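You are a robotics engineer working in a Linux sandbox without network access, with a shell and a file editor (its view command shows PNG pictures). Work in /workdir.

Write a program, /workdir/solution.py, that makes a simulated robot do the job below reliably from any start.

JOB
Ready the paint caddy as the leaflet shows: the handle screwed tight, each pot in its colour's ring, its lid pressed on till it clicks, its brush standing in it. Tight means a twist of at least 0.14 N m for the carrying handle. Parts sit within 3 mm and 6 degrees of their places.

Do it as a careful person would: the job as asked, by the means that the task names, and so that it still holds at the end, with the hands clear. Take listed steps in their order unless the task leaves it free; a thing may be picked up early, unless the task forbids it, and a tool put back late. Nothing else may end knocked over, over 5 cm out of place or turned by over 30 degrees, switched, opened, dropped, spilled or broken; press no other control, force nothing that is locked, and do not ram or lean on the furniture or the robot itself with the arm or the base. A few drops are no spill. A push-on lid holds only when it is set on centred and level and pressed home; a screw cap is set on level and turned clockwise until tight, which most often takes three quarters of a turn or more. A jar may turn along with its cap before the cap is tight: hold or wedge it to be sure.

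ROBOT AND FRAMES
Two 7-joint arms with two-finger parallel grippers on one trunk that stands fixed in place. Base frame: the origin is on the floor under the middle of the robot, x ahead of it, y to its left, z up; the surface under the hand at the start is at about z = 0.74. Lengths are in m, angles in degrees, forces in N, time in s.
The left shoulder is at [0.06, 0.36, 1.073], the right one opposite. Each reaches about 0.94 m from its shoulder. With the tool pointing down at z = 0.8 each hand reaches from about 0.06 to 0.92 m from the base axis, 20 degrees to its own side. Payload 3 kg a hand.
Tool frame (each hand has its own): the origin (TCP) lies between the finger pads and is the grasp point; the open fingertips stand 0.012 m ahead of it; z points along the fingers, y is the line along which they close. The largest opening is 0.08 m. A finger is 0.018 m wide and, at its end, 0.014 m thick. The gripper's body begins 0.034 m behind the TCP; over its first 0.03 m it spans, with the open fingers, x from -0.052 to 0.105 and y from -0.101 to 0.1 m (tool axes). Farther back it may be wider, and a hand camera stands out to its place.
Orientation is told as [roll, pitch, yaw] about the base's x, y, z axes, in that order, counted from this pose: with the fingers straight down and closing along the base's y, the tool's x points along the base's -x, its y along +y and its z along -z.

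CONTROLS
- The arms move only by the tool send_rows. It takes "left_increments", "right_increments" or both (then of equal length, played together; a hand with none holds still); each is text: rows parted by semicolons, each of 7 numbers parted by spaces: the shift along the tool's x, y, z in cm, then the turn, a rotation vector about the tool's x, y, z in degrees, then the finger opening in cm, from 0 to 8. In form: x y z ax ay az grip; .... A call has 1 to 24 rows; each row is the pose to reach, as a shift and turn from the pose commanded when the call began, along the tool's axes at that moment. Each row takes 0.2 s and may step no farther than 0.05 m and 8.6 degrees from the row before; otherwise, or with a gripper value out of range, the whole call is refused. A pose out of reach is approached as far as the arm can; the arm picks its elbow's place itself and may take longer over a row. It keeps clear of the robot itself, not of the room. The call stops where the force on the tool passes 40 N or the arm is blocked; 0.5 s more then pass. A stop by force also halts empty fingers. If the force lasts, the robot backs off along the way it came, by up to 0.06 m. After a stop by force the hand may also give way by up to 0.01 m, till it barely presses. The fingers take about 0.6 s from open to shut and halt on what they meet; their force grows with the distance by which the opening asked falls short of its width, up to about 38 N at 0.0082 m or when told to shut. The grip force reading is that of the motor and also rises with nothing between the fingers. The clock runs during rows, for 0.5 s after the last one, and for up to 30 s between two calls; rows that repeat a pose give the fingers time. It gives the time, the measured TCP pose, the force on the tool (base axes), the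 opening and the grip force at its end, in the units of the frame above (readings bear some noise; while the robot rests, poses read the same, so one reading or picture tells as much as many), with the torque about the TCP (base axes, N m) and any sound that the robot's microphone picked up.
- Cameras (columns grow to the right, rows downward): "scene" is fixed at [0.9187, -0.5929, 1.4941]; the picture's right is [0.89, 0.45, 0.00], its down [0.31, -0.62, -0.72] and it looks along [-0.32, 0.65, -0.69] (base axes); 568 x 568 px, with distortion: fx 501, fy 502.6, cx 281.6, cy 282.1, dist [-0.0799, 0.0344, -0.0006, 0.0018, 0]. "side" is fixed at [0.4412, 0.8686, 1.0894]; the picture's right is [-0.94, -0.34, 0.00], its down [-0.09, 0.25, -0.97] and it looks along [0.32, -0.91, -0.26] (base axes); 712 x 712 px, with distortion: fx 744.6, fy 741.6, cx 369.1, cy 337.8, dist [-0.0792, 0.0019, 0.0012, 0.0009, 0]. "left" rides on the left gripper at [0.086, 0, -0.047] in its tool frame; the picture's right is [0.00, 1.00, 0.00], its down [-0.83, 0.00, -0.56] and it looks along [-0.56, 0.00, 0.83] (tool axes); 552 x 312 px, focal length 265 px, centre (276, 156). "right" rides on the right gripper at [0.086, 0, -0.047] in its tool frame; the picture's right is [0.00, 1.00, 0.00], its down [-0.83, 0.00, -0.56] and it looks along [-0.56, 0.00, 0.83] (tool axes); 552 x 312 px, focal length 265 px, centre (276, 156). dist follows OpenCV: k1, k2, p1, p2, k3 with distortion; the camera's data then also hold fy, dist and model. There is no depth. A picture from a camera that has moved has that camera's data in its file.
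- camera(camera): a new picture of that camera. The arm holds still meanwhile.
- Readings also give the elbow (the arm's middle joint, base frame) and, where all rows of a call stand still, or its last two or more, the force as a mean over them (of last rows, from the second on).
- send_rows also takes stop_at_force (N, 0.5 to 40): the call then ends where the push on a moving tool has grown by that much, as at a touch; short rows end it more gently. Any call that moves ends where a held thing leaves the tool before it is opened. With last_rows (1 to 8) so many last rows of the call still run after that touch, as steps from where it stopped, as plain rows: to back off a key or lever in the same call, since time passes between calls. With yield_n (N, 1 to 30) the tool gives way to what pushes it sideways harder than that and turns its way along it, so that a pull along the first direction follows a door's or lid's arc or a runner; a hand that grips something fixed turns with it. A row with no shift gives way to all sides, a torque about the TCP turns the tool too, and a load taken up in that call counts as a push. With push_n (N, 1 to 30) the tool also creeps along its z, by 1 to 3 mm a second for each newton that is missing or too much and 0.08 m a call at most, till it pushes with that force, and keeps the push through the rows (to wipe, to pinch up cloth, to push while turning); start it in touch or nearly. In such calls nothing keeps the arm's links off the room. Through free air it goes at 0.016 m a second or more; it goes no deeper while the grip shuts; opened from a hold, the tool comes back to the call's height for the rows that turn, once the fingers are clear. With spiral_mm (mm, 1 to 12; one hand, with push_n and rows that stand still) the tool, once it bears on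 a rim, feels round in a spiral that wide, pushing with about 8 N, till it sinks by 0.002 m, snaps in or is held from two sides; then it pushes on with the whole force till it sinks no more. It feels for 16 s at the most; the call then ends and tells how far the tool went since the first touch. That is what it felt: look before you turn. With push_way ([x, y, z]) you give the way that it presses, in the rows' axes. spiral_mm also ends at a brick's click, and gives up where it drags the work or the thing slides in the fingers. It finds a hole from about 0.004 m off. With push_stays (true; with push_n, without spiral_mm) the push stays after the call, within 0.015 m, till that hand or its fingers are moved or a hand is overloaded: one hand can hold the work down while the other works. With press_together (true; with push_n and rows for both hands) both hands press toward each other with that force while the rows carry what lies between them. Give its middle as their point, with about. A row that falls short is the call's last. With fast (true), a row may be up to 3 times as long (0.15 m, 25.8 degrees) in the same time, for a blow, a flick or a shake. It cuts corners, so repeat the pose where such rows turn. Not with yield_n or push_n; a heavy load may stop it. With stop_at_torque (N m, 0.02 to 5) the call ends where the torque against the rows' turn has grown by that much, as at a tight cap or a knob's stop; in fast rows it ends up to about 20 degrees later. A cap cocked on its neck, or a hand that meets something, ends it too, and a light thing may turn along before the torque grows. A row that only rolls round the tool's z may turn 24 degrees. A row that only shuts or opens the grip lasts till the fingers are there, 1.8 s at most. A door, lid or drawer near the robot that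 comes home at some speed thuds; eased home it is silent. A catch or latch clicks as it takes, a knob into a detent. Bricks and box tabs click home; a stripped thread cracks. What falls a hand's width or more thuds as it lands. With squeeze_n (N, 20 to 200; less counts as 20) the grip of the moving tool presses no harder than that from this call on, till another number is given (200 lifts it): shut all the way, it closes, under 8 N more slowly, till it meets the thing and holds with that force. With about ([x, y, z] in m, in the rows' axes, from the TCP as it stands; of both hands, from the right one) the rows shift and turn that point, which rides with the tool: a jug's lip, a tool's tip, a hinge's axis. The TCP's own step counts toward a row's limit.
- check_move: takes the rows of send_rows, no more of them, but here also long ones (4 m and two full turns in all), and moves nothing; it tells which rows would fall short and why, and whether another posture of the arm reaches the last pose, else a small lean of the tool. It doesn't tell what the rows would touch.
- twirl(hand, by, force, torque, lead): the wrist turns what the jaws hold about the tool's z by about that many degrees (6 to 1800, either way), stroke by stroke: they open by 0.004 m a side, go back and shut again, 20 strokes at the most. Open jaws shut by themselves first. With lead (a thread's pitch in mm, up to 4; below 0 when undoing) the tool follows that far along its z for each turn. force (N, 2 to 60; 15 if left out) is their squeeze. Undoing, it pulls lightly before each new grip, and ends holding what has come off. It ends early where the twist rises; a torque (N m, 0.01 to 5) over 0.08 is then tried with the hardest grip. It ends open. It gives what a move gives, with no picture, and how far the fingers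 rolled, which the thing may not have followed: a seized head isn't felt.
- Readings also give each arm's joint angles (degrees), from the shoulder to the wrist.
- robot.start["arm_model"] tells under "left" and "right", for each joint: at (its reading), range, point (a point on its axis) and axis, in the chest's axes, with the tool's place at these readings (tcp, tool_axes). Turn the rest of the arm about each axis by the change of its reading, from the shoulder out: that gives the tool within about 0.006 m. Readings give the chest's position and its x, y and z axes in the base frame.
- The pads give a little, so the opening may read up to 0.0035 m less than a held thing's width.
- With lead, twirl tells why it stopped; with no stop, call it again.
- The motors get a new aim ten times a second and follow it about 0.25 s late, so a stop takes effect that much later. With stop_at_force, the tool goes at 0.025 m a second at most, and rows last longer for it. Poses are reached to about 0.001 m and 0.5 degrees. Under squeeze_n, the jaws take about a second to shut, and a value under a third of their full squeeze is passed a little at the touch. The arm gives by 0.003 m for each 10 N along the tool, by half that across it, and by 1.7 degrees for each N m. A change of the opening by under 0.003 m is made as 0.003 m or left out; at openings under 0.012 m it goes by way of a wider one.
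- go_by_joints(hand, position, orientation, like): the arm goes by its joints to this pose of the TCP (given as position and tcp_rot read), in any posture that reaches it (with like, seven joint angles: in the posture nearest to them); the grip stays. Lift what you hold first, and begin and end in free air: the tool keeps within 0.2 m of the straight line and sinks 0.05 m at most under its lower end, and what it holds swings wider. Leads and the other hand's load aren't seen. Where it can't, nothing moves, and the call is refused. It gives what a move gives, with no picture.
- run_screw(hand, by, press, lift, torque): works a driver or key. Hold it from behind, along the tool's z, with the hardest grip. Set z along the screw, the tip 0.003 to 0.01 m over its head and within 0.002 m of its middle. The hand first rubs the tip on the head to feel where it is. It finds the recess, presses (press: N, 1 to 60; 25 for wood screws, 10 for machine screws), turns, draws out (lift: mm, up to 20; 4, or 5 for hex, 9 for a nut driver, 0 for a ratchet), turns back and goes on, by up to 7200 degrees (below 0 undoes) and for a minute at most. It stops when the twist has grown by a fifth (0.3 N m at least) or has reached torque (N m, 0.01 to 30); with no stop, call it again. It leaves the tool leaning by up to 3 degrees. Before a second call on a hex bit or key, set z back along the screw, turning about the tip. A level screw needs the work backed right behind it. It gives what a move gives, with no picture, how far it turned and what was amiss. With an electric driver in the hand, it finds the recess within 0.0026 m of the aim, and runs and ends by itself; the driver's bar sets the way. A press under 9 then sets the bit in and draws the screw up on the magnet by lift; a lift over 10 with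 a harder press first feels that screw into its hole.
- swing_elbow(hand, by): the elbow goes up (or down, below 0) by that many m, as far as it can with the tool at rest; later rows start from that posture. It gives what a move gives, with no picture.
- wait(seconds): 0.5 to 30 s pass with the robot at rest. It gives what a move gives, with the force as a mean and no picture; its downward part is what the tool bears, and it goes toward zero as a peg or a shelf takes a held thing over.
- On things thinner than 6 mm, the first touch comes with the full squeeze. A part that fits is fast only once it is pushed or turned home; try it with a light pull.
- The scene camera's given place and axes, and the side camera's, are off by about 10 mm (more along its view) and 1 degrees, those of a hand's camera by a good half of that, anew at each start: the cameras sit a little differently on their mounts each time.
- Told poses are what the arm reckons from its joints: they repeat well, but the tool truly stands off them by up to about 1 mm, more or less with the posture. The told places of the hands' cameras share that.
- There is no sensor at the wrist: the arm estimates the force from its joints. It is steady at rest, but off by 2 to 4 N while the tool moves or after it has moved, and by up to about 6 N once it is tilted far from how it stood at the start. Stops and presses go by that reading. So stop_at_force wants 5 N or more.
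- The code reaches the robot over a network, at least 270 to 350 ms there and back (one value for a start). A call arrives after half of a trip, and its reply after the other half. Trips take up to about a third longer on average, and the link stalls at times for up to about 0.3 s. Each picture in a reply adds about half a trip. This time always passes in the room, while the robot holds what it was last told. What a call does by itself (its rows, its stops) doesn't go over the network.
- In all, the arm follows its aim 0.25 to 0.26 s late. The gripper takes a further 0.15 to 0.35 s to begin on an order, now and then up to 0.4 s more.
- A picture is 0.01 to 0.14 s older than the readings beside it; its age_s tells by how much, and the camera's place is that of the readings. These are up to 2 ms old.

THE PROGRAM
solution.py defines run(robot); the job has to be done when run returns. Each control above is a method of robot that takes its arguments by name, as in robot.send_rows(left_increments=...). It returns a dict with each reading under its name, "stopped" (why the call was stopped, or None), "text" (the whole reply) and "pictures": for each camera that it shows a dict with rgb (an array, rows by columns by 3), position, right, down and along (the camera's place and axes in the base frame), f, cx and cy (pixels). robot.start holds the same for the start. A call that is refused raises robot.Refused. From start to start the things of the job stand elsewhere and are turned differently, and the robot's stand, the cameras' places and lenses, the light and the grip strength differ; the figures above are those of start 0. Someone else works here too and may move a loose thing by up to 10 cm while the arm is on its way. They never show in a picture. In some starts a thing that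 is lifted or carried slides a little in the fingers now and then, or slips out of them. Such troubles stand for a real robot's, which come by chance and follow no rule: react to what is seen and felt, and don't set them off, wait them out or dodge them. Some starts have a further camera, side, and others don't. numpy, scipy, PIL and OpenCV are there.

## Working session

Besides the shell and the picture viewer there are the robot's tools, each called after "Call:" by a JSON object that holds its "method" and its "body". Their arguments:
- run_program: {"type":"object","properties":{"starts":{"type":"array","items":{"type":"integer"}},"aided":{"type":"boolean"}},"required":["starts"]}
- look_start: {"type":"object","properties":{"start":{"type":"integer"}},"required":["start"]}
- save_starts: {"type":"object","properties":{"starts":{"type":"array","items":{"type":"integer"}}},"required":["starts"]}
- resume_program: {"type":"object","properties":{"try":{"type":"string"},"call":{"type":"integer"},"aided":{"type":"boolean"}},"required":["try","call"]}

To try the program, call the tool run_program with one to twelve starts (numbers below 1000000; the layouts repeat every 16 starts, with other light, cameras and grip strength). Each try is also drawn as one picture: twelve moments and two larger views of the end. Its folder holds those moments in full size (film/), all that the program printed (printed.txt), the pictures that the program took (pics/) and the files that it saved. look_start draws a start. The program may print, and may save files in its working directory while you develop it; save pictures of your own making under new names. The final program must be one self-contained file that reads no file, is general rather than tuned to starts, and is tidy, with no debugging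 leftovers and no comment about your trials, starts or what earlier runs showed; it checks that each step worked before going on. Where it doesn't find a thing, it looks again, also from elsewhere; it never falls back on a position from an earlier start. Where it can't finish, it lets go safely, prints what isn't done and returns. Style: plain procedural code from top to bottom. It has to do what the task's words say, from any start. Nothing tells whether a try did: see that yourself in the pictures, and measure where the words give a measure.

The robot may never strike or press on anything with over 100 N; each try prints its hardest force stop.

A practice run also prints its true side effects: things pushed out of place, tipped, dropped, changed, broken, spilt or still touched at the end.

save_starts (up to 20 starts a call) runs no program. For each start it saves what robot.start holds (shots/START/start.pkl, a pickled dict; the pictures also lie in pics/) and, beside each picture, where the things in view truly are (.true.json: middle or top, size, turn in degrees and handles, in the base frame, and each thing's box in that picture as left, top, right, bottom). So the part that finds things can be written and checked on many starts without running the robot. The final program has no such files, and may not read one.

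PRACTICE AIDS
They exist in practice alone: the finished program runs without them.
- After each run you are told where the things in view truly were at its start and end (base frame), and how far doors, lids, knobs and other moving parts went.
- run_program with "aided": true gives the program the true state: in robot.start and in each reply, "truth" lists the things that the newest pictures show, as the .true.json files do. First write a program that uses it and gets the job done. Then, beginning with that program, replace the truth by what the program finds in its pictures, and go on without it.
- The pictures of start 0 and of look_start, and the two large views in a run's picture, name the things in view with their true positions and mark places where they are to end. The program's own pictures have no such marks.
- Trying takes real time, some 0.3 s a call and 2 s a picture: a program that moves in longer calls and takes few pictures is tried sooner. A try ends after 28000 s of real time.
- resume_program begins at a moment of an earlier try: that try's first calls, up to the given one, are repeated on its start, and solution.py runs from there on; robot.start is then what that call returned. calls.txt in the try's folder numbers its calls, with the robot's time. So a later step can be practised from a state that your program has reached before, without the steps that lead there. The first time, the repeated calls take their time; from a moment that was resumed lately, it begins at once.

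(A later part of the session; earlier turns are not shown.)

Call:
{"method": "run_program", "body": {"starts": [1], "aided": true}}

```text
start 1: the program ran to its end; ended at 841 s after 798 calls; force stops 0; side effects: none; picture: runs/012_start1/film.png
truly, at the start (base frame, m): paint caddy block middle [0.675, 0.139, 0.762], turned 152.0 degrees; red paint pot middle [0.689, 0.489, 0.771], turned 40.0 degrees; stubby red brush middle [0.787, -0.177, 0.811], turned -87.0 degrees; yellow paint pot middle [0.615, 0.394, 0.771], turned -97.0 degrees; stubby yellow brush middle [0.637, -0.185, 0.811], turned -87.0 degrees; blue paint pot middle [0.781, 0.468, 0.771], turned -97.0 degrees; stubby blue brush middle [0.712, -0.181, 0.811], turned -87.0 degrees; carrying handle middle [0.763, 0.369, 0.819], turned 83.0 degrees; red funnel lid middle [0.703, -0.12, 0.755], turned -124.0 degrees; yellow funnel lid middle [0.621, -0.088, 0.755], turned 93.0 degrees; blue funnel lid middle [0.793, -0.077, 0.755], turned 93.0 degrees; lid and brush tray middle [0.709, -0.123, 0.764], turned -87.0 degrees; paint pot tray middle [0.69, 0.429, 0.749], turned -97.0 degrees; paint caddy leaflet middle [0.965, 0.13, 0.873], turned -91.0 degrees
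truly, at the end (base frame, m): paint caddy block middle [0.676, 0.141, 0.762], turned 151.0 degrees; red paint pot middle [0.746, 0.156, 0.779], turned 59.0 degrees; stubby red brush middle [0.787, -0.177, 0.811], turned -87.0 degrees; yellow paint pot middle [0.653, 0.1, 0.779], turned -124.0 degrees; stubby yellow brush middle [0.654, 0.1, 0.823], turned -87.0 degrees; blue paint pot middle [0.652, 0.207, 0.779], turned -97.0 degrees; stubby blue brush middle [0.652, 0.206, 0.823], turned -87.0 degrees; carrying handle middle [0.684, 0.155, 0.846], turned 83.0 degrees; red funnel lid middle [0.483, 0.154, 0.751], turned -164.0 degrees; yellow funnel lid middle [0.653, 0.1, 0.81], turned 121.0 degrees; blue funnel lid middle [0.652, 0.207, 0.81], turned 114.0 degrees
.6 -181.6 862.2 r=-0.4 -29.9 -69.7 F=0.8 0.4 -0.7 Tz=-0.03 o=31.2/0 
  #779 l n=1 eeze_n=200 t=808 p=712.7 -181.6 862.5 r=-0.3 -29.9 -69.7 F=0.9 0.5 -0.5 Tz=-0.04 o=12.2/28 
  #780 l n=4  t=810 p=712.7 -181.3 926.6 r=-0.4 -29.9 -69.7 F=-0.1 -0.5 -2.2 Tz=0.01 o=12.2/28 
  #782 l n=23  t=816 p=648.9 207.3 953.6 r=0.1 -27.5 -70.0 F=0.7 0.9 -2.2 Tz=0.01 o=12.2/28 
  #783 picture left
  load share 0.89 n 126 in hand 61.9 0.2 101.4 slant -31.0 y -0.2 blue brush foot 645.6 214.9 836.1 ax 1.0 -3.0 | true 648 210 902 tilt 2 err -1.3 1.3 1.5
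  see True share 0.88 n 173 stud 682.6 154.8 770.4 yaw 151.76
  see True share 0.84 n 58 blue lid foot 650.3 207.5 799.5 ax 0.6 0.1 | true 652 207 810 tilt 0 err -1.6 0.6 0.5
  #784 l n=1  t=818 p=651.3 206.4 949.2 r=-0.1 -31.0 -69.9 F=0.4 0.6 -3.1 Tz=-0.02 o=12.2/28 
  #785 picture left
  load share 0.90 n 126 in hand 62.1 0.1 101.0 slant -31.2 y -0.1 blue brush foot 649.8 207.4 831.4 ax 0.1 0.1 | true 651 206 898 tilt 1 err -1.2 1.5 0.9
  see True share 0.87 n 182 stud 682.6 154.6 770.1 yaw 151.78
  see True share 0.85 n 54 blue lid foot 650.3 207.4 799.3 ax 0.7 0.1 | true 652 207 810 tilt 0 err -1.6 0.4 0.3
  #786 l n=1  t=819 p=651.5 206.2 947.8 r=-0.1 -30.9 -69.9 F=0.8 1.1 -3.1 Tz=-0.09 o=12.2/28 
  #787 l n=24 _force=6 t=823 p=651.8 206.5 907.9 r=-0.1 -30.8 -69.9 F=-0.1 1.4 -2.2 Tz=0.16 o=12.2/28 STOP 
  touched at 34.4
  #788 l n=1  t=824 p=651.7 206.3 911.4 r=-0.1 -30.9 -70.0 F=0.3 1.1 -3.2 Tz=0.11 o=12.2/28 
  #789 l n=1  t=825 p=651.9 204.7 911.6 r=-0.1 -30.8 -69.9 F=0.3 0.8 -3.3 Tz=0.10 o=12.2/28 
  #790 l n=15 _force=6 t=827 p=652.4 205.6 907.3 r=-0.1 -30.9 -69.9 F=0.1 1.1 -3.3 Tz=-0.05 o=12.2/27 STOP 
  touched at 33.8
  #791 l n=1  t=828 p=651.8 204.8 911.8 r=-0.1 -30.9 -69.9 F=0.0 1.3 -3.1 Tz=0.02 o=12.2/28 
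  #792 l n=1  t=829 p=651.9 207.0 911.6 r=-0.1 -31.0 -69.8 F=0.2 1.1 -3.2 Tz=0.04 o=12.2/28 
  #793 l n=15 _force=6 t=833 p=651.6 207.2 874.3 r=-0.1 -30.9 -69.9 F=0.1 0.2 -0.9 Tz=0.07 o=12.2/28 STOP 
  touched at 0.8
  #794 l n=1  t=834 p=651.6 207.3 874.4 r=-0.1 -30.9 -69.9 F=0.2 0.1 -1.3 Tz=0.08 o=25.1/0 
  #795 l n=3  t=836 p=651.4 208.5 929.3 r=-0.1 -30.9 -69.8 F=0.1 -0.1 -1.6 Tz=-0.06 o=25.1/0 
  #796 picture left
  see True share 1.00 n 62 blue brush foot 650.7 207.3 756.8 ax 0.1 -0.0 | true 652 206 823 tilt 0 err -1.2 1.2 1.3
  PLACED brush blue
  #798 l n=18  t=841 p=421.8 680.6 1039.0 r=-0.3 0.4 19.7 F=1.7 0.5 -0.8 Tz=0.12 o=25.1/0 
Not done: the handle, the red lid, the red brush
real 1578 calls 798
```

```bash
cd /workdir && ls runs && grep -v "^  #" runs/012_start1/printed.txt | cut -c1-190 | head -150
```

```text
002_start1
003_start1
004_start1
005_start1
006_start1
007_start10
008_start1
009_start1
012_start1
===== ('handle', 'brown') real 0
  stock 1.3s missing [] leaflet [0.865 0.14  0.74 ] 
     red ring foot 742.0 163.1 767.7 ax -0.0 -0.1 
     yellow ring foot 651.2 105.8 767.6 ax -0.0 -0.1 
     blue ring foot 647.0 213.1 767.7 ax -0.0 -0.1 
     brown handle foot 758.7 377.5 756.3 ax 0.5 -0.3 | true 763 369 819 tilt 0 err -3.5 8.1 12.8 
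     red pot foot 685.0 497.0 743.1 ax -0.1 -0.0 | true 689 489 771 tilt 0 err -4.0 8.0 -0.4 
     yellow pot foot 611.5 401.3 741.4 ax -0.2 -0.1 | true 615 394 771 tilt 0 err -3.6 7.3 -2.1 
     blue pot foot 777.5 476.3 743.2 ax -0.0 0.0 | true 781 468 771 tilt 0 err -3.6 8.3 -0.3 
     red lid foot 700.2 -112.2 742.3 ax -0.0 0.0 | true 703 -120 755 tilt 0 err -2.8 7.8 -1.7 
     yellow lid foot 618.4 -80.3 741.8 ax -0.0 0.0 | true 621 -88 755 tilt 0 err -2.6 7.7 -2.2 
     blue lid foot 790.4 -68.3 742.0 ax -0.0 0.0 | true 793 -77 755 tilt 0 err -2.6 8.7 -2.0 
     red brush foot 785.2 -169.4 741.9 ax -0.1 -0.1 | true 787 -177 811 tilt 0 err -1.9 7.5 -1.6 
     yellow brush foot 633.9 -176.9 744.1 ax -0.1 -0.1 | true 637 -185 811 tilt 0 err -3.2 8.0 0.6 
     blue brush foot 710.3 -173.8 742.0 ax -0.1 -0.0 | true 712 -181 811 tilt 0 err -1.8 7.2 -1.5
  calibrated right 2.4 -2.8 9.0 1.2 -14.6 -23.8 stud 681.2 153.9 770.2 share 1.00
brown handle: there is no free route for the hand
brown handle: there is no free route for the hand
brown handle: there is no free route for the hand
brown handle: there is no free route for the hand
brown handle: there is no free route for the hand
  stock 1.5s missing [] leaflet [0.865 0.14  0.74 ] 
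     red ring foot 741.9 163.0 767.5 ax 0.0 -0.1 
     yellow ring foot 651.1 105.7 767.4 ax 0.0 -0.1 
     blue ring foot 646.9 213.0 767.6 ax 0.0 -0.1 
     brown handle foot 758.6 377.6 756.5 ax 0.4 -0.3 | true 763 369 819 tilt 0 err -3.9 8.1 13.0 
     red pot foot 684.7 497.0 743.5 ax -0.1 -0.0 | true 689 489 771 tilt 0 err -4.4 8.0 0.0 
     yellow pot foot 611.2 401.3 741.7 ax -0.2 0.0 | true 615 394 771 tilt 0 err -3.9 7.3 -1.8 
     blue pot foot 777.0 476.3 743.5 ax -0.0 -0.0 | true 781 468 771 tilt 0 err -4.0 8.3 0.0 
     red lid foot 700.8 -112.4 741.6 ax -0.0 0.0 | true 703 -120 755 tilt 0 err -2.2 7.6 -2.4 
     yellow lid foot 618.7 -80.3 741.2 ax -0.0 0.0 | true 621 -88 755 tilt 0 err -2.3 7.7 -2.8 
     blue lid foot 790.9 -68.5 741.4 ax -0.0 0.0 | true 793 -77 755 tilt 0 err -2.1 8.5 -2.6 
     red brush foot 785.8 -169.7 741.5 ax -0.1 -0.0 | true 787 -177 811 tilt 0 err -1.3 7.2 -2.0 
     yellow brush foot 635.0 -177.9 742.7 ax -0.0 -0.1 | true 637 -185 811 tilt 0 err -2.0 7.0 -0.8 
     blue brush foot 710.8 -174.2 741.7 ax -0.1 0.0 | true 712 -181 811 tilt 0 err -1.3 6.8 -1.8
  calibrated left -5.7 2.6 0.1 -0.6 -2.2 -0.2 stud 681.2 153.7 770.3 share 1.00
  plan 0.4s left [   0.759    0.377    0.892    0.       0.    -130.   ] None
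  see False share 0.26 n 120 brown handle foot 758.6 377.6 756.5 ax 0.4 -0.3 | true 763 369 819 tilt 0 err -3.9 8.1 13.0
brown handle: it is no longer where it was
  stock 1.3s missing [] leaflet [0.87 0.14 0.74] 
     red ring foot 743.7 156.9 770.3 ax 0.0 0.0 
     yellow ring foot 652.9 99.7 770.4 ax 0.0 0.0 
     blue ring foot 648.7 207.0 770.3 ax 0.0 0.0 
     brown handle foot 761.5 370.7 744.2 ax 0.1 0.0 | true 763 369 819 tilt 0 err -1.3 1.7 0.7 
     red pot foot 687.6 490.6 743.7 ax -0.1 0.0 | true 689 489 771 tilt 0 err -1.4 1.6 0.2 
     yellow pot foot 614.0 394.8 742.1 ax -0.1 -0.0 | true 615 394 771 tilt 0 err -1.0 0.8 -1.4 
     blue pot foot 780.0 469.7 744.1 ax -0.0 0.0 | true 781 468 771 tilt 0 err -1.0 1.7 0.6 
     red lid foot 702.3 -118.9 744.1 ax -0.0 0.0 | true 703 -120 755 tilt 0 err -0.7 1.1 0.1 
     yellow lid foot 620.3 -86.4 744.1 ax -0.0 0.0 | true 621 -88 755 tilt 0 err -0.7 1.6 0.1 
     blue lid foot 792.7 -75.2 743.6 ax -0.0 0.0 | true 793 -77 755 tilt 0 err -0.3 1.8 -0.4 
     red brush foot 787.4 -176.1 743.8 ax -0.1 -0.1 | true 787 -177 811 tilt 0 err 0.3 0.8 0.3 
     yellow brush foot 636.3 -183.8 745.3 ax -0.1 -0.0 | true 637 -185 811 tilt 0 err -0.8 1.1 1.8 
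     blue brush foot 712.4 -180.4 743.6 ax -0.1 0.0 | true 712 -181 811 tilt 0 err 0.3 0.6 0.1
  plan 0.4s left [  0.762   0.371   0.879   0.      0.    -90.   ] None
  see True share 0.62 n 124 brown handle foot 761.9 369.7 743.8 ax 0.1 0.1 | true 763 369 819 tilt 0 err -1.0 0.8 0.3
  load share 0.89 n 161 in hand 2.1 0.3 134.3 slant -0.1 y -0.2 brown handle foot 681.6 154.4 802.6 ax -0.2 -0.3 | true 683 154 877 tilt 0 err -1.7 0.0 1.1
  see True share 1.00 n 188 stud 680.8 154.0 770.3 yaw 152.23
  touched at 0.6
  see True share 1.00 n 230 stud 681.1 153.6 770.3 yaw 152.15
  see True share 1.00 n 209 stud 681.3 154.5 770.7 yaw 151.88
  see True share 1.00 n 209 stud 681.3 154.7 770.7 yaw 151.88
  see True share 1.00 n 212 stud 681.2 154.4 770.7 yaw 151.83
  see True share 1.00 n 213 stud 682.1 154.9 770.6 yaw 151.46
brown handle: stopped in row 6 (left hand): the torque grew by the amount asked; the commanded pose is now the measured one
===== ('pot', 'red') real 799
  stock 0.7s missing [] leaflet [0.87 0.14 0.74] 
     red ring foot 745.2 157.6 770.1 ax 0.0 0.0 
     yellow ring foot 653.6 101.6 770.2 ax 0.0 0.0 
     blue ring foot 650.9 208.9 770.1 ax 0.0 0.0 
     brown handle foot 682.8 156.4 770.6 ax -0.1 -0.1 | true 684 154 846 tilt 0 err -1.3 2.2 0.1 
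     red pot foot 687.6 490.6 744.0 ax -0.1 -0.0 | true 689 489 771 tilt 0 err -1.4 1.6 0.5 
     yellow pot foot 614.1 395.2 742.3 ax -0.1 0.0 | true 615 394 771 tilt 0 err -1.0 1.2 -1.2 
     blue pot foot 779.9 469.7 744.2 ax -0.0 0.0 | true 781 468 771 tilt 0 err -1.1 1.7 0.7 
     red lid foot 702.7 -118.7 743.9 ax -0.0 0.0 | true 703 -120 755 tilt 0 err -0.3 1.3 -0.1 
     yellow lid foot 620.5 -86.2 744.2 ax -0.0 0.1 | true 621 -88 755 tilt 0 err -0.5 1.8 0.2 
     blue lid foot 792.7 -74.9 743.8 ax -0.0 0.0 | true 793 -77 755 tilt 0 err -0.3 2.1 -0.2 
     red brush foot 787.8 -175.9 743.7 ax -0.1 -0.1 | true 787 -177 811 tilt 0 err 0.7 1.0 0.2 
     yellow brush foot 636.9 -183.9 744.5 ax -0.0 -0.0 | true 637 -185 811 tilt 0 err -0.1 1.0 1.0 
     blue brush foot 712.7 -180.1 743.5 ax -0.1 -0.0 | true 712 -181 811 tilt 0 err 0.6 0.9 0.0
  plan 0.5s left [   0.688    0.491    0.788    0.     -20.    -150.   ] None
  see True share 0.96 n 144 red pot foot 686.9 489.1 743.9 ax 0.0 -0.1 | true 689 489 771 tilt 0 err -2.1 0.0 0.4
  load share 0.97 n 95 in hand 15.8 -0.1 40.7 slant -19.7 y 0.0 red pot foot 744.5 158.7 785.2 ax -0.0 0.7 | true 745 158 812 tilt 1 err -0.5 1.1 0.7
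  see True share 1.00 n 186 stud 682.8 155.0 770.5 yaw 151.60
  load share 1.00 n 94 in hand 15.8 -0.1 40.6 slant -19.8 y 0.0 red pot foot 744.0 157.3 782.2 ax 0.8 0.1 | true 745 156 810 tilt 0 err -0.6 1.3 -0.3
  see True share 1.00 n 190 stud 682.7 155.1 770.3 yaw 151.57
  touched at -0.5
  see True share 0.91 n 65 red pot foot 745.1 157.2 752.2 ax 0.1 -0.3 | true 746 156 779 tilt 0 err -0.8 1.1 0.7
  PLACED pot red
===== ('pot', 'yellow') real 876
  plan 0.5s left [  0.614   0.395   0.786   0.    -20.     40.   ] None
  see True share 0.97 n 143 yellow pot foot 613.9 394.3 744.0 ax -0.0 -0.0 | true 615 394 771 tilt 0 err -1.1 0.3 0.5
yellow pot: stopped in row 3 (left hand): the held thing left the tool; the commanded pose is now the measured one
  stock 1.4s missing [] leaflet [0.87 0.14 0.74] 
     red ring foot 744.0 157.1 771.5 ax 0.0 -0.0 
     yellow ring foot 652.4 101.1 771.5 ax 0.0 -0.0 
     blue ring foot 649.7 208.5 771.5 ax 0.0 -0.0 
     brown handle foot 683.0 156.4 771.0 ax -0.2 -0.1 | true 684 154 846 tilt 0 err -1.2 2.3 0.5 
     yellow pot foot 619.6 387.1 742.9 ax -0.1 -0.0 | true 621 386 771 tilt 0 err -1.4 1.1 -0.6 
     blue pot foot 780.2 469.8 744.5 ax -0.0 0.0 | true 781 468 771 tilt 0 err -0.9 1.8 1.0 
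     red lid foot 703.0 -118.9 743.9 ax -0.0 0.0 | true 703 -120 755 tilt 0 err -0.0 1.1 -0.1 
     yellow lid foot 620.8 -86.5 743.9 ax -0.0 0.1 | true 621 -88 755 tilt 0 err -0.2 1.6 -0.1 
     blue lid foot 792.9 -74.9 744.0 ax -0.0 0.0 | true 793 -77 755 tilt 0 err -0.1 2.1 0.0 
     red brush foot 787.8 -175.9 744.0 ax -0.1 -0.0 | true 787 -177 811 tilt 0 err 0.6 1.1 0.5 
     yellow brush foot 636.8 -183.7 745.3 ax -0.0 -0.0 | true 637 -185 811 tilt 0 err -0.2 1.2 1.8 
     blue brush foot 712.7 -180.2 744.4 ax -0.1 0.0 | true 712 -181 811 tilt 0 err 0.7 0.8 0.9
  plan 0.5s left [  0.62    0.387   0.787   0.    -20.     30.   ] None
  see True share 1.00 n 145 yellow pot foot 619.6 386.4 743.8 ax 0.0 -0.1 | true 621 386 771 tilt 0 err -1.4 0.3 0.3
  load share 0.94 n 96 in hand 15.2 0.1 41.5 slant -19.9 y -0.3 yellow pot foot 652.2 102.1 785.9 ax -0.3 -0.1 | true 653 102 813 tilt 0 err -1.0 0.1 0.4
  see True share 1.00 n 170 stud 682.2 154.9 770.6 yaw 151.43
  load share 0.95 n 96 in hand 15.2 0.2 41.6 slant -19.8 y -0.4 yellow pot foot 652.5 100.3 782.2 ax -0.3 -0.2 | true 654 99 810 tilt 0 err -1.6 1.1 -0.3
  see True share 1.00 n 165 stud 682.0 155.2 770.4 yaw 151.45
  touched at -0.4
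  see True share 0.98 n 65 yellow pot foot 652.3 101.8 752.0 ax 0.3 -1.0 | true 654 100 779 tilt 0 err -1.5 1.4 0.5
  PLACED pot yellow
===== ('pot', 'blue') real 979
  plan 0.5s left [  0.78    0.47    0.788   0.    -20.    -10.   ] None
  see True share 0.94 n 142 blue pot foot 780.0 468.3 744.3 ax 0.1 -0.0 | true 781 468 771 tilt 0 err -1.0 0.3 0.8
  load share 0.86 n 96 in hand 13.2 -0.3 42.8 slant -17.7 y 0.2 blue pot foot 650.2 207.8 783.5 ax -2.6 0.7 | true 650 208 812 tilt 0 err -1.0 0.1 -1.0
  see True share 0.94 n 169 stud 681.8 155.4 770.8 yaw 151.54
  load share 0.91 n 95 in hand 13.4 -0.2 42.7 slant -17.9 y 0.2 blue pot foot 650.0 208.4 782.7 ax -0.1 0.0 | true 651 208 811 tilt 2 err -1.0 0.4 -0.8
  see True share 0.95 n 164 stud 682.2 155.1 770.7 yaw 151.54
  touched at -0.9
  see True share 0.95 n 63 blue pot foot 649.9 208.4 752.0 ax -0.1 -0.4 | true 651 207 779 tilt 0 err -1.1 1.3 0.5
  PLACED pot blue
===== ('lid', 'red') real 1027
  plan 0.8s left [  0.703  -0.119   0.764   0.    -20.    -70.   ] None
  see True share 1.00 n 125 red lid foot 701.7 -119.2 745.1 ax 0.0 0.1 | true 703 -120 755 tilt 0 err -1.3 0.9 1.1
red lid: there is no free route for the hand
  load share 0.66 n 150 in hand 7.2 -0.1 20.1 slant -20.6 y 0.0 red lid foot 481.9 155.3 783.8 ax -0.0 -0.2 | true 483 154 795 tilt 0 err -1.1 1.3 -0.2
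  touched at 0.1
  stock 1.1s missing [] leaflet [0.87 0.14 0.74] 
     red ring foot 744.1 157.2 770.9 ax 0.0 0.0 
     yellow ring foot 652.5 101.2 770.9 ax 0.0 0.0 
     blue ring foot 649.7 208.5 770.8 ax 0.0 0.0 
     brown handle foot 683.1 156.6 770.8 ax -0.1 -0.2 | true 684 154 846 tilt 0 err -1.1 2.3 0.3 
     red lid foot 961.4 189.4 767.2 ax -10.9 54.8 | true 483 154 751 tilt 0 err 476.3 46.0 18.6 
     yellow lid foot 620.6 -86.2 744.3 ax -0.0 0.0 | true 621 -88 755 tilt 0 err -0.4 1.8 0.3 
     blue lid foot 792.9 -75.0 743.9 ax -0.0 0.0 | true 793 -77 755 tilt 0 err -0.1 2.0 -0.1 
     red brush foot 787.5 -176.0 744.2 ax -0.1 -0.0 | true 787 -177 811 tilt 0 err 0.4 1.0 0.7 
     yellow brush foot 636.7 -183.7 745.6 ax -0.0 -0.1 | true 637 -185 811 tilt 0 err -0.3 1.2 2.1 
     blue brush foot 712.6 -180.2 744.5 ax -0.1 -0.0 | true 712 -181 811 tilt 0 err 0.5 0.8 1.0
red lid: no hand can take it where it is
  stock 1.2s missing [] leaflet [0.87 0.14 0.74] 
     red ring foot 743.9 157.5 771.0 ax 0.0 0.0 
     yellow ring foot 652.3 101.4 771.0 ax 0.0 0.0 
     blue ring foot 649.6 208.8 771.0 ax 0.0 0.0 
     brown handle foot 682.8 156.6 771.0 ax -0.2 -0.2 | true 684 154 846 tilt 0 err -1.4 2.3 0.5 
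     red lid foot 963.4 189.4 768.8 ax -14.6 54.8 | true 483 154 751 tilt 0 err 477.6 45.9 19.3 
     yellow lid foot 620.5 -86.5 744.2 ax -0.0 0.0 | true 621 -88 755 tilt 0 err -0.5 1.5 0.2 
     blue lid foot 792.4 -74.9 744.6 ax -0.0 0.0 | true 793 -77 755 tilt 0 err -0.6 2.1 0.6 
```

View /workdir/runs/012_start1/film.png

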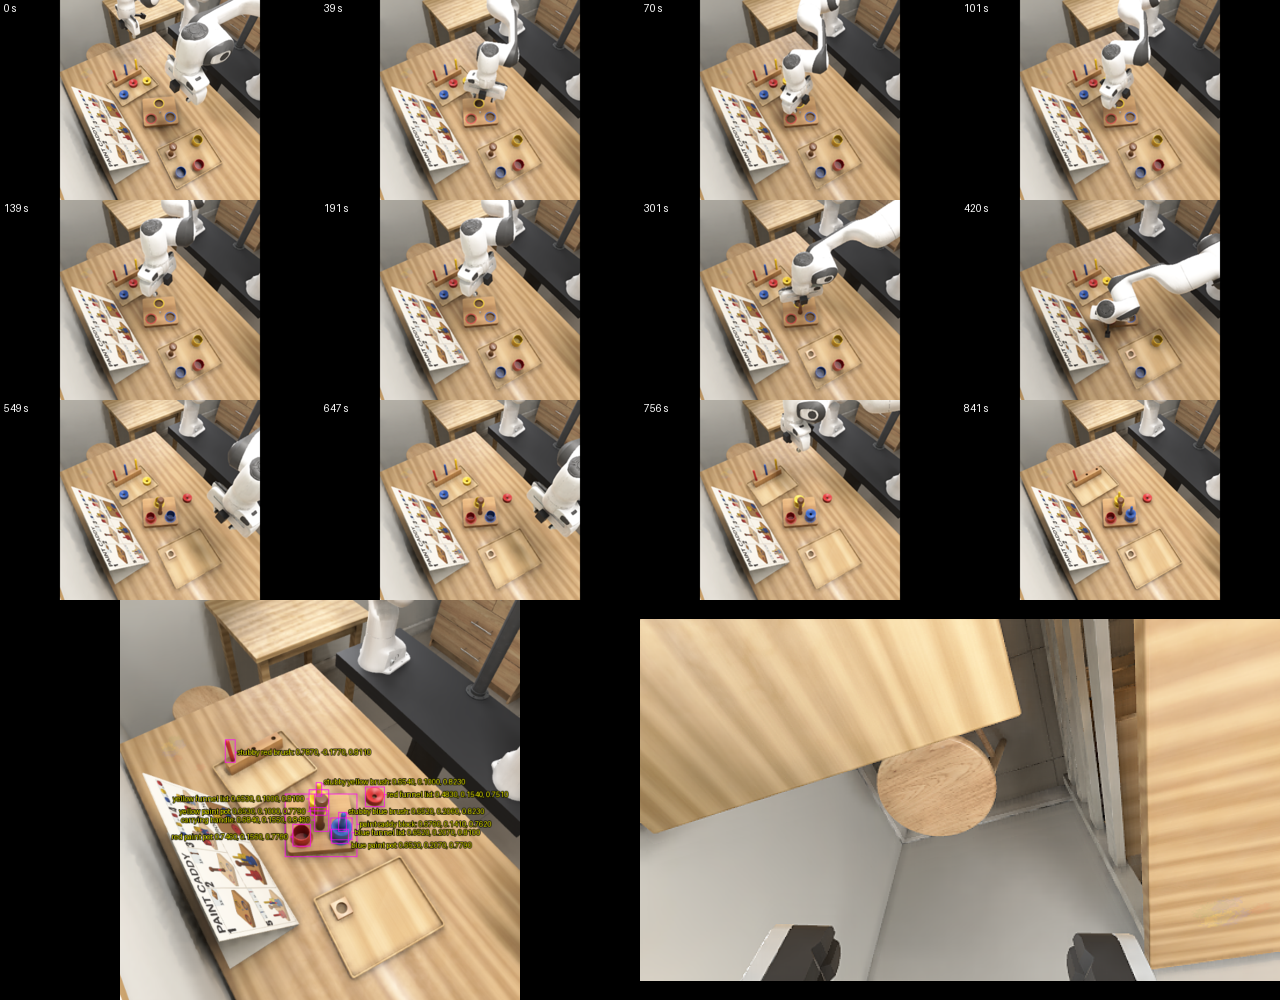

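```bash
cd /workdir && ls && cat dev/build.sh && wc -l src/*.py dev/harness.py && cat src/00_head.py src/10_vision.py
```

```text
__pycache__
dev
pics
runs
shots
solution.py
src
start0
#!/bin/bash
cd /workdir; cat src/*.py > dev/clean.py
if [ "$1" = final ]; then cp dev/clean.py solution.py; else cat dev/clean.py dev/harness.py $1 > solution.py; fi
python3 -m py_compile solution.py && wc -l dev/clean.py
   48 src/00_head.py
  182 src/10_vision.py
   94 src/20_find.py
  210 src/30_arm.py
  112 src/40_look.py
  381 src/50_steps.py
   56 dev/harness.py
 1083 total
"""Readies the paint caddy: handle screwed on, pots in their rings, lids pressed on, brushes standing in them.

The hand cameras find every part by fitting its known outline to the picture. Each move is chosen among many
hand poses for reach and clearance, and each step is checked by grip width, touch, sound and a further look.
A pose is [x, y, z, roll, lean, yaw] in m and degrees; its yaw counts on past a half turn, as the wrist does.
"""
from itertools import product

import cv2
import numpy as np
from scipy.spatial.transform import Rotation

UP = np.array([0.0, 0.0, 1.0])
RISE = np.array([0.0, 0.0, 1.0, 0.0, 0.0, 0.0])
DOWN = np.diag([-1.0, 1.0, -1.0])
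COLOURS = ("red", "yellow", "blue")
SIDE = {"left": 1, "right": -1}
TABLE = 0.74

# The coloured outline of each kind of thing: convex pieces, each a list of circles (height over its foot, radius).
SHAPES = {"ring": [[(0, 0.0314)]],
          "pot": [[(0, 0.0226), (0.0014, 0.024), (0.0535, 0.024), (0.0545, 0.0231)]],
          "lid": [[(0, 0.02735), (0.0203, 0.02735), (0.0224, 0.0256)]],
          "brush": [[(0.0415, 0.00645), (0.1275, 0.0065), (0.1315, 0.0053), (0.1335, 0.0035), (0.1345, 0.002)]],
          "handle": [[(0, 0.0127), (0.017, 0.0127), (0.019, 0.0087)], [(0.019, 0.0087), (0.121, 0.0087)],
                     [(0.121, 0.0087), (0.1255, 0.0149), (0.13, 0.0169), (0.14, 0.0169), (0.1495, 0.0127)]]}
HEIGHT = {"ring": 0, "handle": 0.151, "pot": 0.055, "lid": 0.022, "brush": 0.135}
RADIUS = {"handle": 0.017, "pot": 0.024, "lid": 0.0275, "brush": 0.0065}
GRIP = {"handle": 0.135, "pot": 0.044, "lid": 0.02, "brush": 0.12}      # where it is held, over its foot
HOVER = {"handle": 0.025, "pot": 0.03, "lid": 0.025, "brush": 0.075}    # how far over its place it is lined up
BLOCK_TOP = 0.03
RING_CIRCLE = 0.062
RING_HOLE = 0.025

# The hand in the tool's frame: its camera, and boxes (x, x, y, y, z, z) round its body.
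CAMERA = np.array([0.086, 0.0, -0.047])
CAMERA_AXES = Rotation.from_euler("ZX", [90, -33.8], degrees=True).as_matrix()
BODY = [(-0.022, 0.022, -0.102, 0.102, -0.07, -0.034), (-0.028, 0.028, -0.104, 0.104, -0.125, -0.07),
        (-0.052, -0.03, -0.016, 0.016, -0.083, -0.044), (0.078, 0.112, -0.015, 0.015, -0.082, -0.056),
        (0.078, 0.1, -0.015, 0.015, -0.06, -0.049), (0.03, 0.085, -0.007, 0.007, -0.1, -0.068),
        (-0.044, 0.044, -0.092, 0.092, -0.16, -0.108), (-0.05, 0.05, -0.05, 0.05, -0.27, -0.16)]

# How far a thing may be from where it is thought to be: shifts in m, turns in degrees.
STANDING = np.array([0.02, 0.02, 0.003, 0.3, 0.3, 20])
LOOSE = np.array([0.02, 0.02, 0.01, 15, 15, 15])
IN_HAND = np.array([0.003, 0.001, 0.003, 0.7, 6, 0.7])


# ---------------------------------------------------------------- pictures

def ramp(value, low, high):
    return np.clip((value - low) / (high - low), 0, 1).astype(np.float32)


def colour_maps(rgb):
    """How much each pixel looks like each colour, with the wooden table as the reference."""
    r, g, b = np.moveaxis(np.log(cv2.GaussianBlur(rgb, (0, 0), 0.6) + 8), 2, 0)
    warm, gold = r - g, g - b
    wood = (warm > 0.05) & (warm < 0.4) & (gold > 0.15) & (gold < 0.6)
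    if wood.sum() < 100:
        wood[:] = True
    warm, gold = warm - np.median(warm[wood]), gold - np.median(gold[wood])
    dark, red = np.percentile(g[wood], 60) - g, warm - 0.65 * gold
    return {"red": ramp(red, 0.14, 0.3) * ramp(gold, 0.2, 0.05) * ramp(warm, 0, 0.1),
            "yellow": ramp(gold - 1.55 * warm, 0.15, 0.4) * ramp(gold, -0.1, 0),
            "blue": ramp(-gold - 0.5 * warm, 0.42, 0.62) * ramp(warm, -0.1, -0.2),
            "brown": ramp(red, 0.03, 0.09) * ramp(red, 0.35, 0.25) * ramp(dark, 0.25, 0.6) * ramp(warm, -0.05, 0.03),
            "white": ramp(gold, -0.1, -0.2) * ramp(abs(red), 0.2, 0.1) * ramp(dark, 0.1, -0.05)}


def make_view(picture, mount=np.zeros(6)):
    """A picture with its colour maps and its camera, corrected by the camera's error on its mount."""
    rgb = picture["rgb"].astype(np.float32)
    view = dict(colour_maps(rgb), light=255 * (rgb / 255) ** 2.2, free=np.ones(rgb.shape[:2], np.uint8),
                eye=np.array(picture["position"], float),
                axes=np.array([picture["right"], picture["down"], picture["along"]], float).T,
                focal=np.array([picture["f"], picture.get("fy", picture["f"])]),
                centre=np.array([picture["cx"], picture["cy"]]) - 0.5,
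                bend=np.array(picture.get("dist", [0, 0])[:2], float))
    shift_camera(view, mount)
    return view


def shift_camera(view, step):
    view["eye"] = view["eye"] + view["axes"] @ step[:3]
    view["axes"] = view["axes"] @ Rotation.from_rotvec(step[3:]).as_matrix()


def project(view, points):
    local = (points - view["eye"]) @ view["axes"]
    flat = np.clip(local[..., :2] / np.maximum(local[..., 2:], 0.005), -8, 8)
    square = np.minimum((flat ** 2).sum(-1, keepdims=True), 1)
    return flat * (1 + view["bend"][0] * square + view["bend"][1] * square ** 2) * view["focal"] + view["centre"]


def at_height(view, pixel, height):
    """The point at that height which a pixel shows."""
    flat = (pixel - view["centre"]) / view["focal"]
    ray = view["axes"] @ np.append(flat / (1 + view["bend"][0] * flat @ flat), 1)
    return view["eye"] + ray * (height - view["eye"][2]) / min(ray[2], -0.01)


def sample(image, pixels):
    pixels = pixels.astype(np.float32)
    return cv2.remap(image, pixels[..., 0], pixels[..., 1], cv2.INTER_LINEAR)


def paint(view, image, points, value):
    """Fills the convex outline of these points."""
    cv2.fillConvexPoly(image, cv2.convexHull(np.int32(project(view, points) * 8)), value, shift=3)


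# ---------------------------------------------------------------- finding things

def new_thing(kind, colour, foot, axis=UP):
    return {"kind": kind, "colour": colour, "foot": np.array(foot, float), "axis": np.array(axis, float)}


def along(thing, height):
    return thing["foot"] + height * thing["axis"]


def circles(thing, profile, count=36):
    """Points on the circles (height, radius) round a thing's axis."""
    side = np.cross(thing["axis"], np.eye(3)[np.argmin(abs(thing["axis"]))])
    side /= np.linalg.norm(side)
    angle = np.arange(count)[:, None] * 2 * np.pi / count
    rim = np.cos(angle) * side + np.sin(angle) * np.cross(thing["axis"], side)
    return np.vstack([along(thing, height) + radius * rim for height, radius in profile])


def silhouette(view, things):
    image = np.zeros_like(view["free"])
    for thing in sorted(things, key=lambda t: t["kind"] != "ring"):
        for profile in SHAPES[thing["kind"]]:
            paint(view, image, circles(thing, profile), 1)
        if thing["kind"] == "ring":
            paint(view, image, circles(thing, [(0, RING_HOLE)]), 0)
    return image


def usable(view, thing, others):
    """The pixels where neither the fingers nor other things can be mistaken for this thing's edge."""
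    distance = np.linalg.norm(along(thing, HEIGHT[thing["kind"]] / 2) - view["eye"])
    covers = [other for other in others if other is not thing and (
        other["colour"] == thing["colour"] and (other["kind"] != "ring" or thing["kind"] != "ring")
        or other["kind"] != "ring"
        and np.linalg.norm(along(other, HEIGHT[other["kind"]] / 2) - view["eye"]) < distance + 0.01)]
    free = view["free"] * (1 - silhouette(view, covers))
    return cv2.erode(free, np.ones((7, 7), np.uint8), borderValue=0)


def outline(view, thing, free):
    """Points of a thing's outline that should show in a view, their pixels, and the outward normals there."""
    pieces = [circles(thing, profile, 60) for profile in SHAPES[thing["kind"]]]
    hulls = [cv2.convexHull(np.float32(project(view, piece)), returnPoints=False)[:, 0] for piece in pieces]
    found = []
    for index, (piece, hull) in enumerate(zip(pieces, hulls)):
        corners = piece[np.append(hull, hull[0])]
        length = np.append(0, np.cumsum(np.linalg.norm(np.diff(project(view, corners), axis=0), axis=1)))
        stops = np.linspace(0, length[-1], int(np.clip(length[-1] / 3, 16, 150)), endpoint=False)
        points = np.stack([np.interp(stops, length, corners[:, k]) for k in range(3)], 1)
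        pixels = project(view, points)
        normals = (np.roll(pixels, -1, 0) - np.roll(pixels, 1, 0))[:, ::-1] * [1, -1]
        normals /= np.linalg.norm(normals, axis=1, keepdims=True) + 1e-9
        keep = (sample(free, pixels[None])[0] > 0) & (points[:, 2] > thing.get("sunk", 0))
        for other in range(len(pieces)):
            if other != index:
                border = np.float32(project(view, pieces[other][hulls[other]]))
                keep &= [cv2.pointPolygonTest(border, (u, v), True) < -0.5 for u, v in (pixels + 2 * normals).tolist()]
        found.append(np.hstack([points, pixels, normals])[keep])
    return np.split(np.vstack(found), [3, 5], axis=1)


def edge_offsets(view, colour, pixels, normals, reach):
    """How far along each normal the colour really ends, in pixels; NaN where it doesn't within reach."""
    steps = np.arange(-reach - 3, reach + 3.1, 0.5)
    inside = sample(view[colour], pixels[:, None] + normals[:, None] * steps[:, None])
    drop = cv2.filter2D(inside, -1, np.float32([[0, 1, 1, 1, 1, 0, 0, 0, -1, -1, -1, -1, 0]]) / 4)[:, 6:-6]
    best = np.argmax(drop * (1 - 0.4 * abs(steps[6:-6]) / reach), axis=1)
    offsets = steps[6:-6][best]
    near = np.arange(-2, 2.1, 0.25)
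    for width in (1.5, 1.0):
        light = sample(view["light"], pixels[:, None] + normals[:, None] * (offsets[:, None] + near)[..., None])
        sharpness = ((light[:, 4:] - light[:, :-4]) ** 2).sum(2) ** 2 * np.exp(-(near[2:-2] / width) ** 2 / 2) + 1e-6
        offsets = offsets + sharpness @ near[2:-2] / sharpness.sum(1)
    return np.where(drop[np.arange(len(best)), best] > 0.35, offsets, np.nan)


def fit(views, group, others, spread, reaches=(12, 6, 3, 2), pivot=None, frame=np.eye(3), mount=None):
    """Moves a rigid group of things till their outlines lie on the edges in the views.

    spread tells how far it may plausibly shift (m) and turn (degrees) about the pivot, in the frame's axes.
    With mount, the error of the camera on its mount is found as well and added to it.
    Returns the share of the outline that lies on an edge and the number of outline points in view."""
    if pivot is None:
        pivot = np.mean([along(thing, HEIGHT[thing["kind"]] / 2) for thing in group], axis=0)
    camera = np.array([0.008, 0.008, 0.008, 0.02, 0.02, 0.02]) * (1e-5 if mount is None else 1)
    scale = np.concatenate([spread[:3], np.radians(spread[3:]), camera])
    pairs = [(view, thing, usable(view, thing, others)) for view in views for thing in group]
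    total = np.zeros(12)
    for reach in reaches:
        slopes, offsets = [np.zeros((0, 12))], [np.zeros(0)]
        for view, thing, free in pairs:
            points, pixels, normals = outline(view, thing, free)
            if len(points):
                local = (points - view["eye"]) @ view["axes"]
                pull = normals * view["focal"] / local[:, 2:]
                pull = np.c_[pull, -(pull * local[:, :2]).sum(1) / local[:, 2]]
                push = pull @ view["axes"].T
                slopes.append(np.hstack([push @ frame, np.cross(points - pivot, push) @ frame,
                                         -pull, np.cross(pull, local)]) * scale)
                offsets.append(edge_offsets(view, thing["colour"], pixels, normals, reach))
        offsets = np.concatenate(offsets)
        count, hit = len(offsets), np.isfinite(offsets)
        slopes, offsets, step = np.vstack(slopes)[hit], offsets[hit], np.zeros(12)
        for width in np.geomspace(reach, max(reach / 6, 0.5), 8):
            weighted = slopes.T / (1 + ((offsets - slopes @ step) / width) ** 2) ** 2
            step = np.linalg.solve(weighted @ slopes + np.eye(12), weighted @ offsets - total)
        share = (abs(offsets - slopes @ step) < 1.2).sum() / max(count, 1)
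        total, step = total + step, step * scale
        shift, turn = frame @ step[:3], Rotation.from_rotvec(frame @ step[3:6])
        for thing in group:
            thing["foot"], thing["axis"] = pivot + shift + turn.apply(thing["foot"] - pivot), turn.apply(thing["axis"])
        pivot = pivot + shift
        if mount is not None:
            mount += step[6:]
            for view in views:
                shift_camera(view, step[6:])
    return share, count
```

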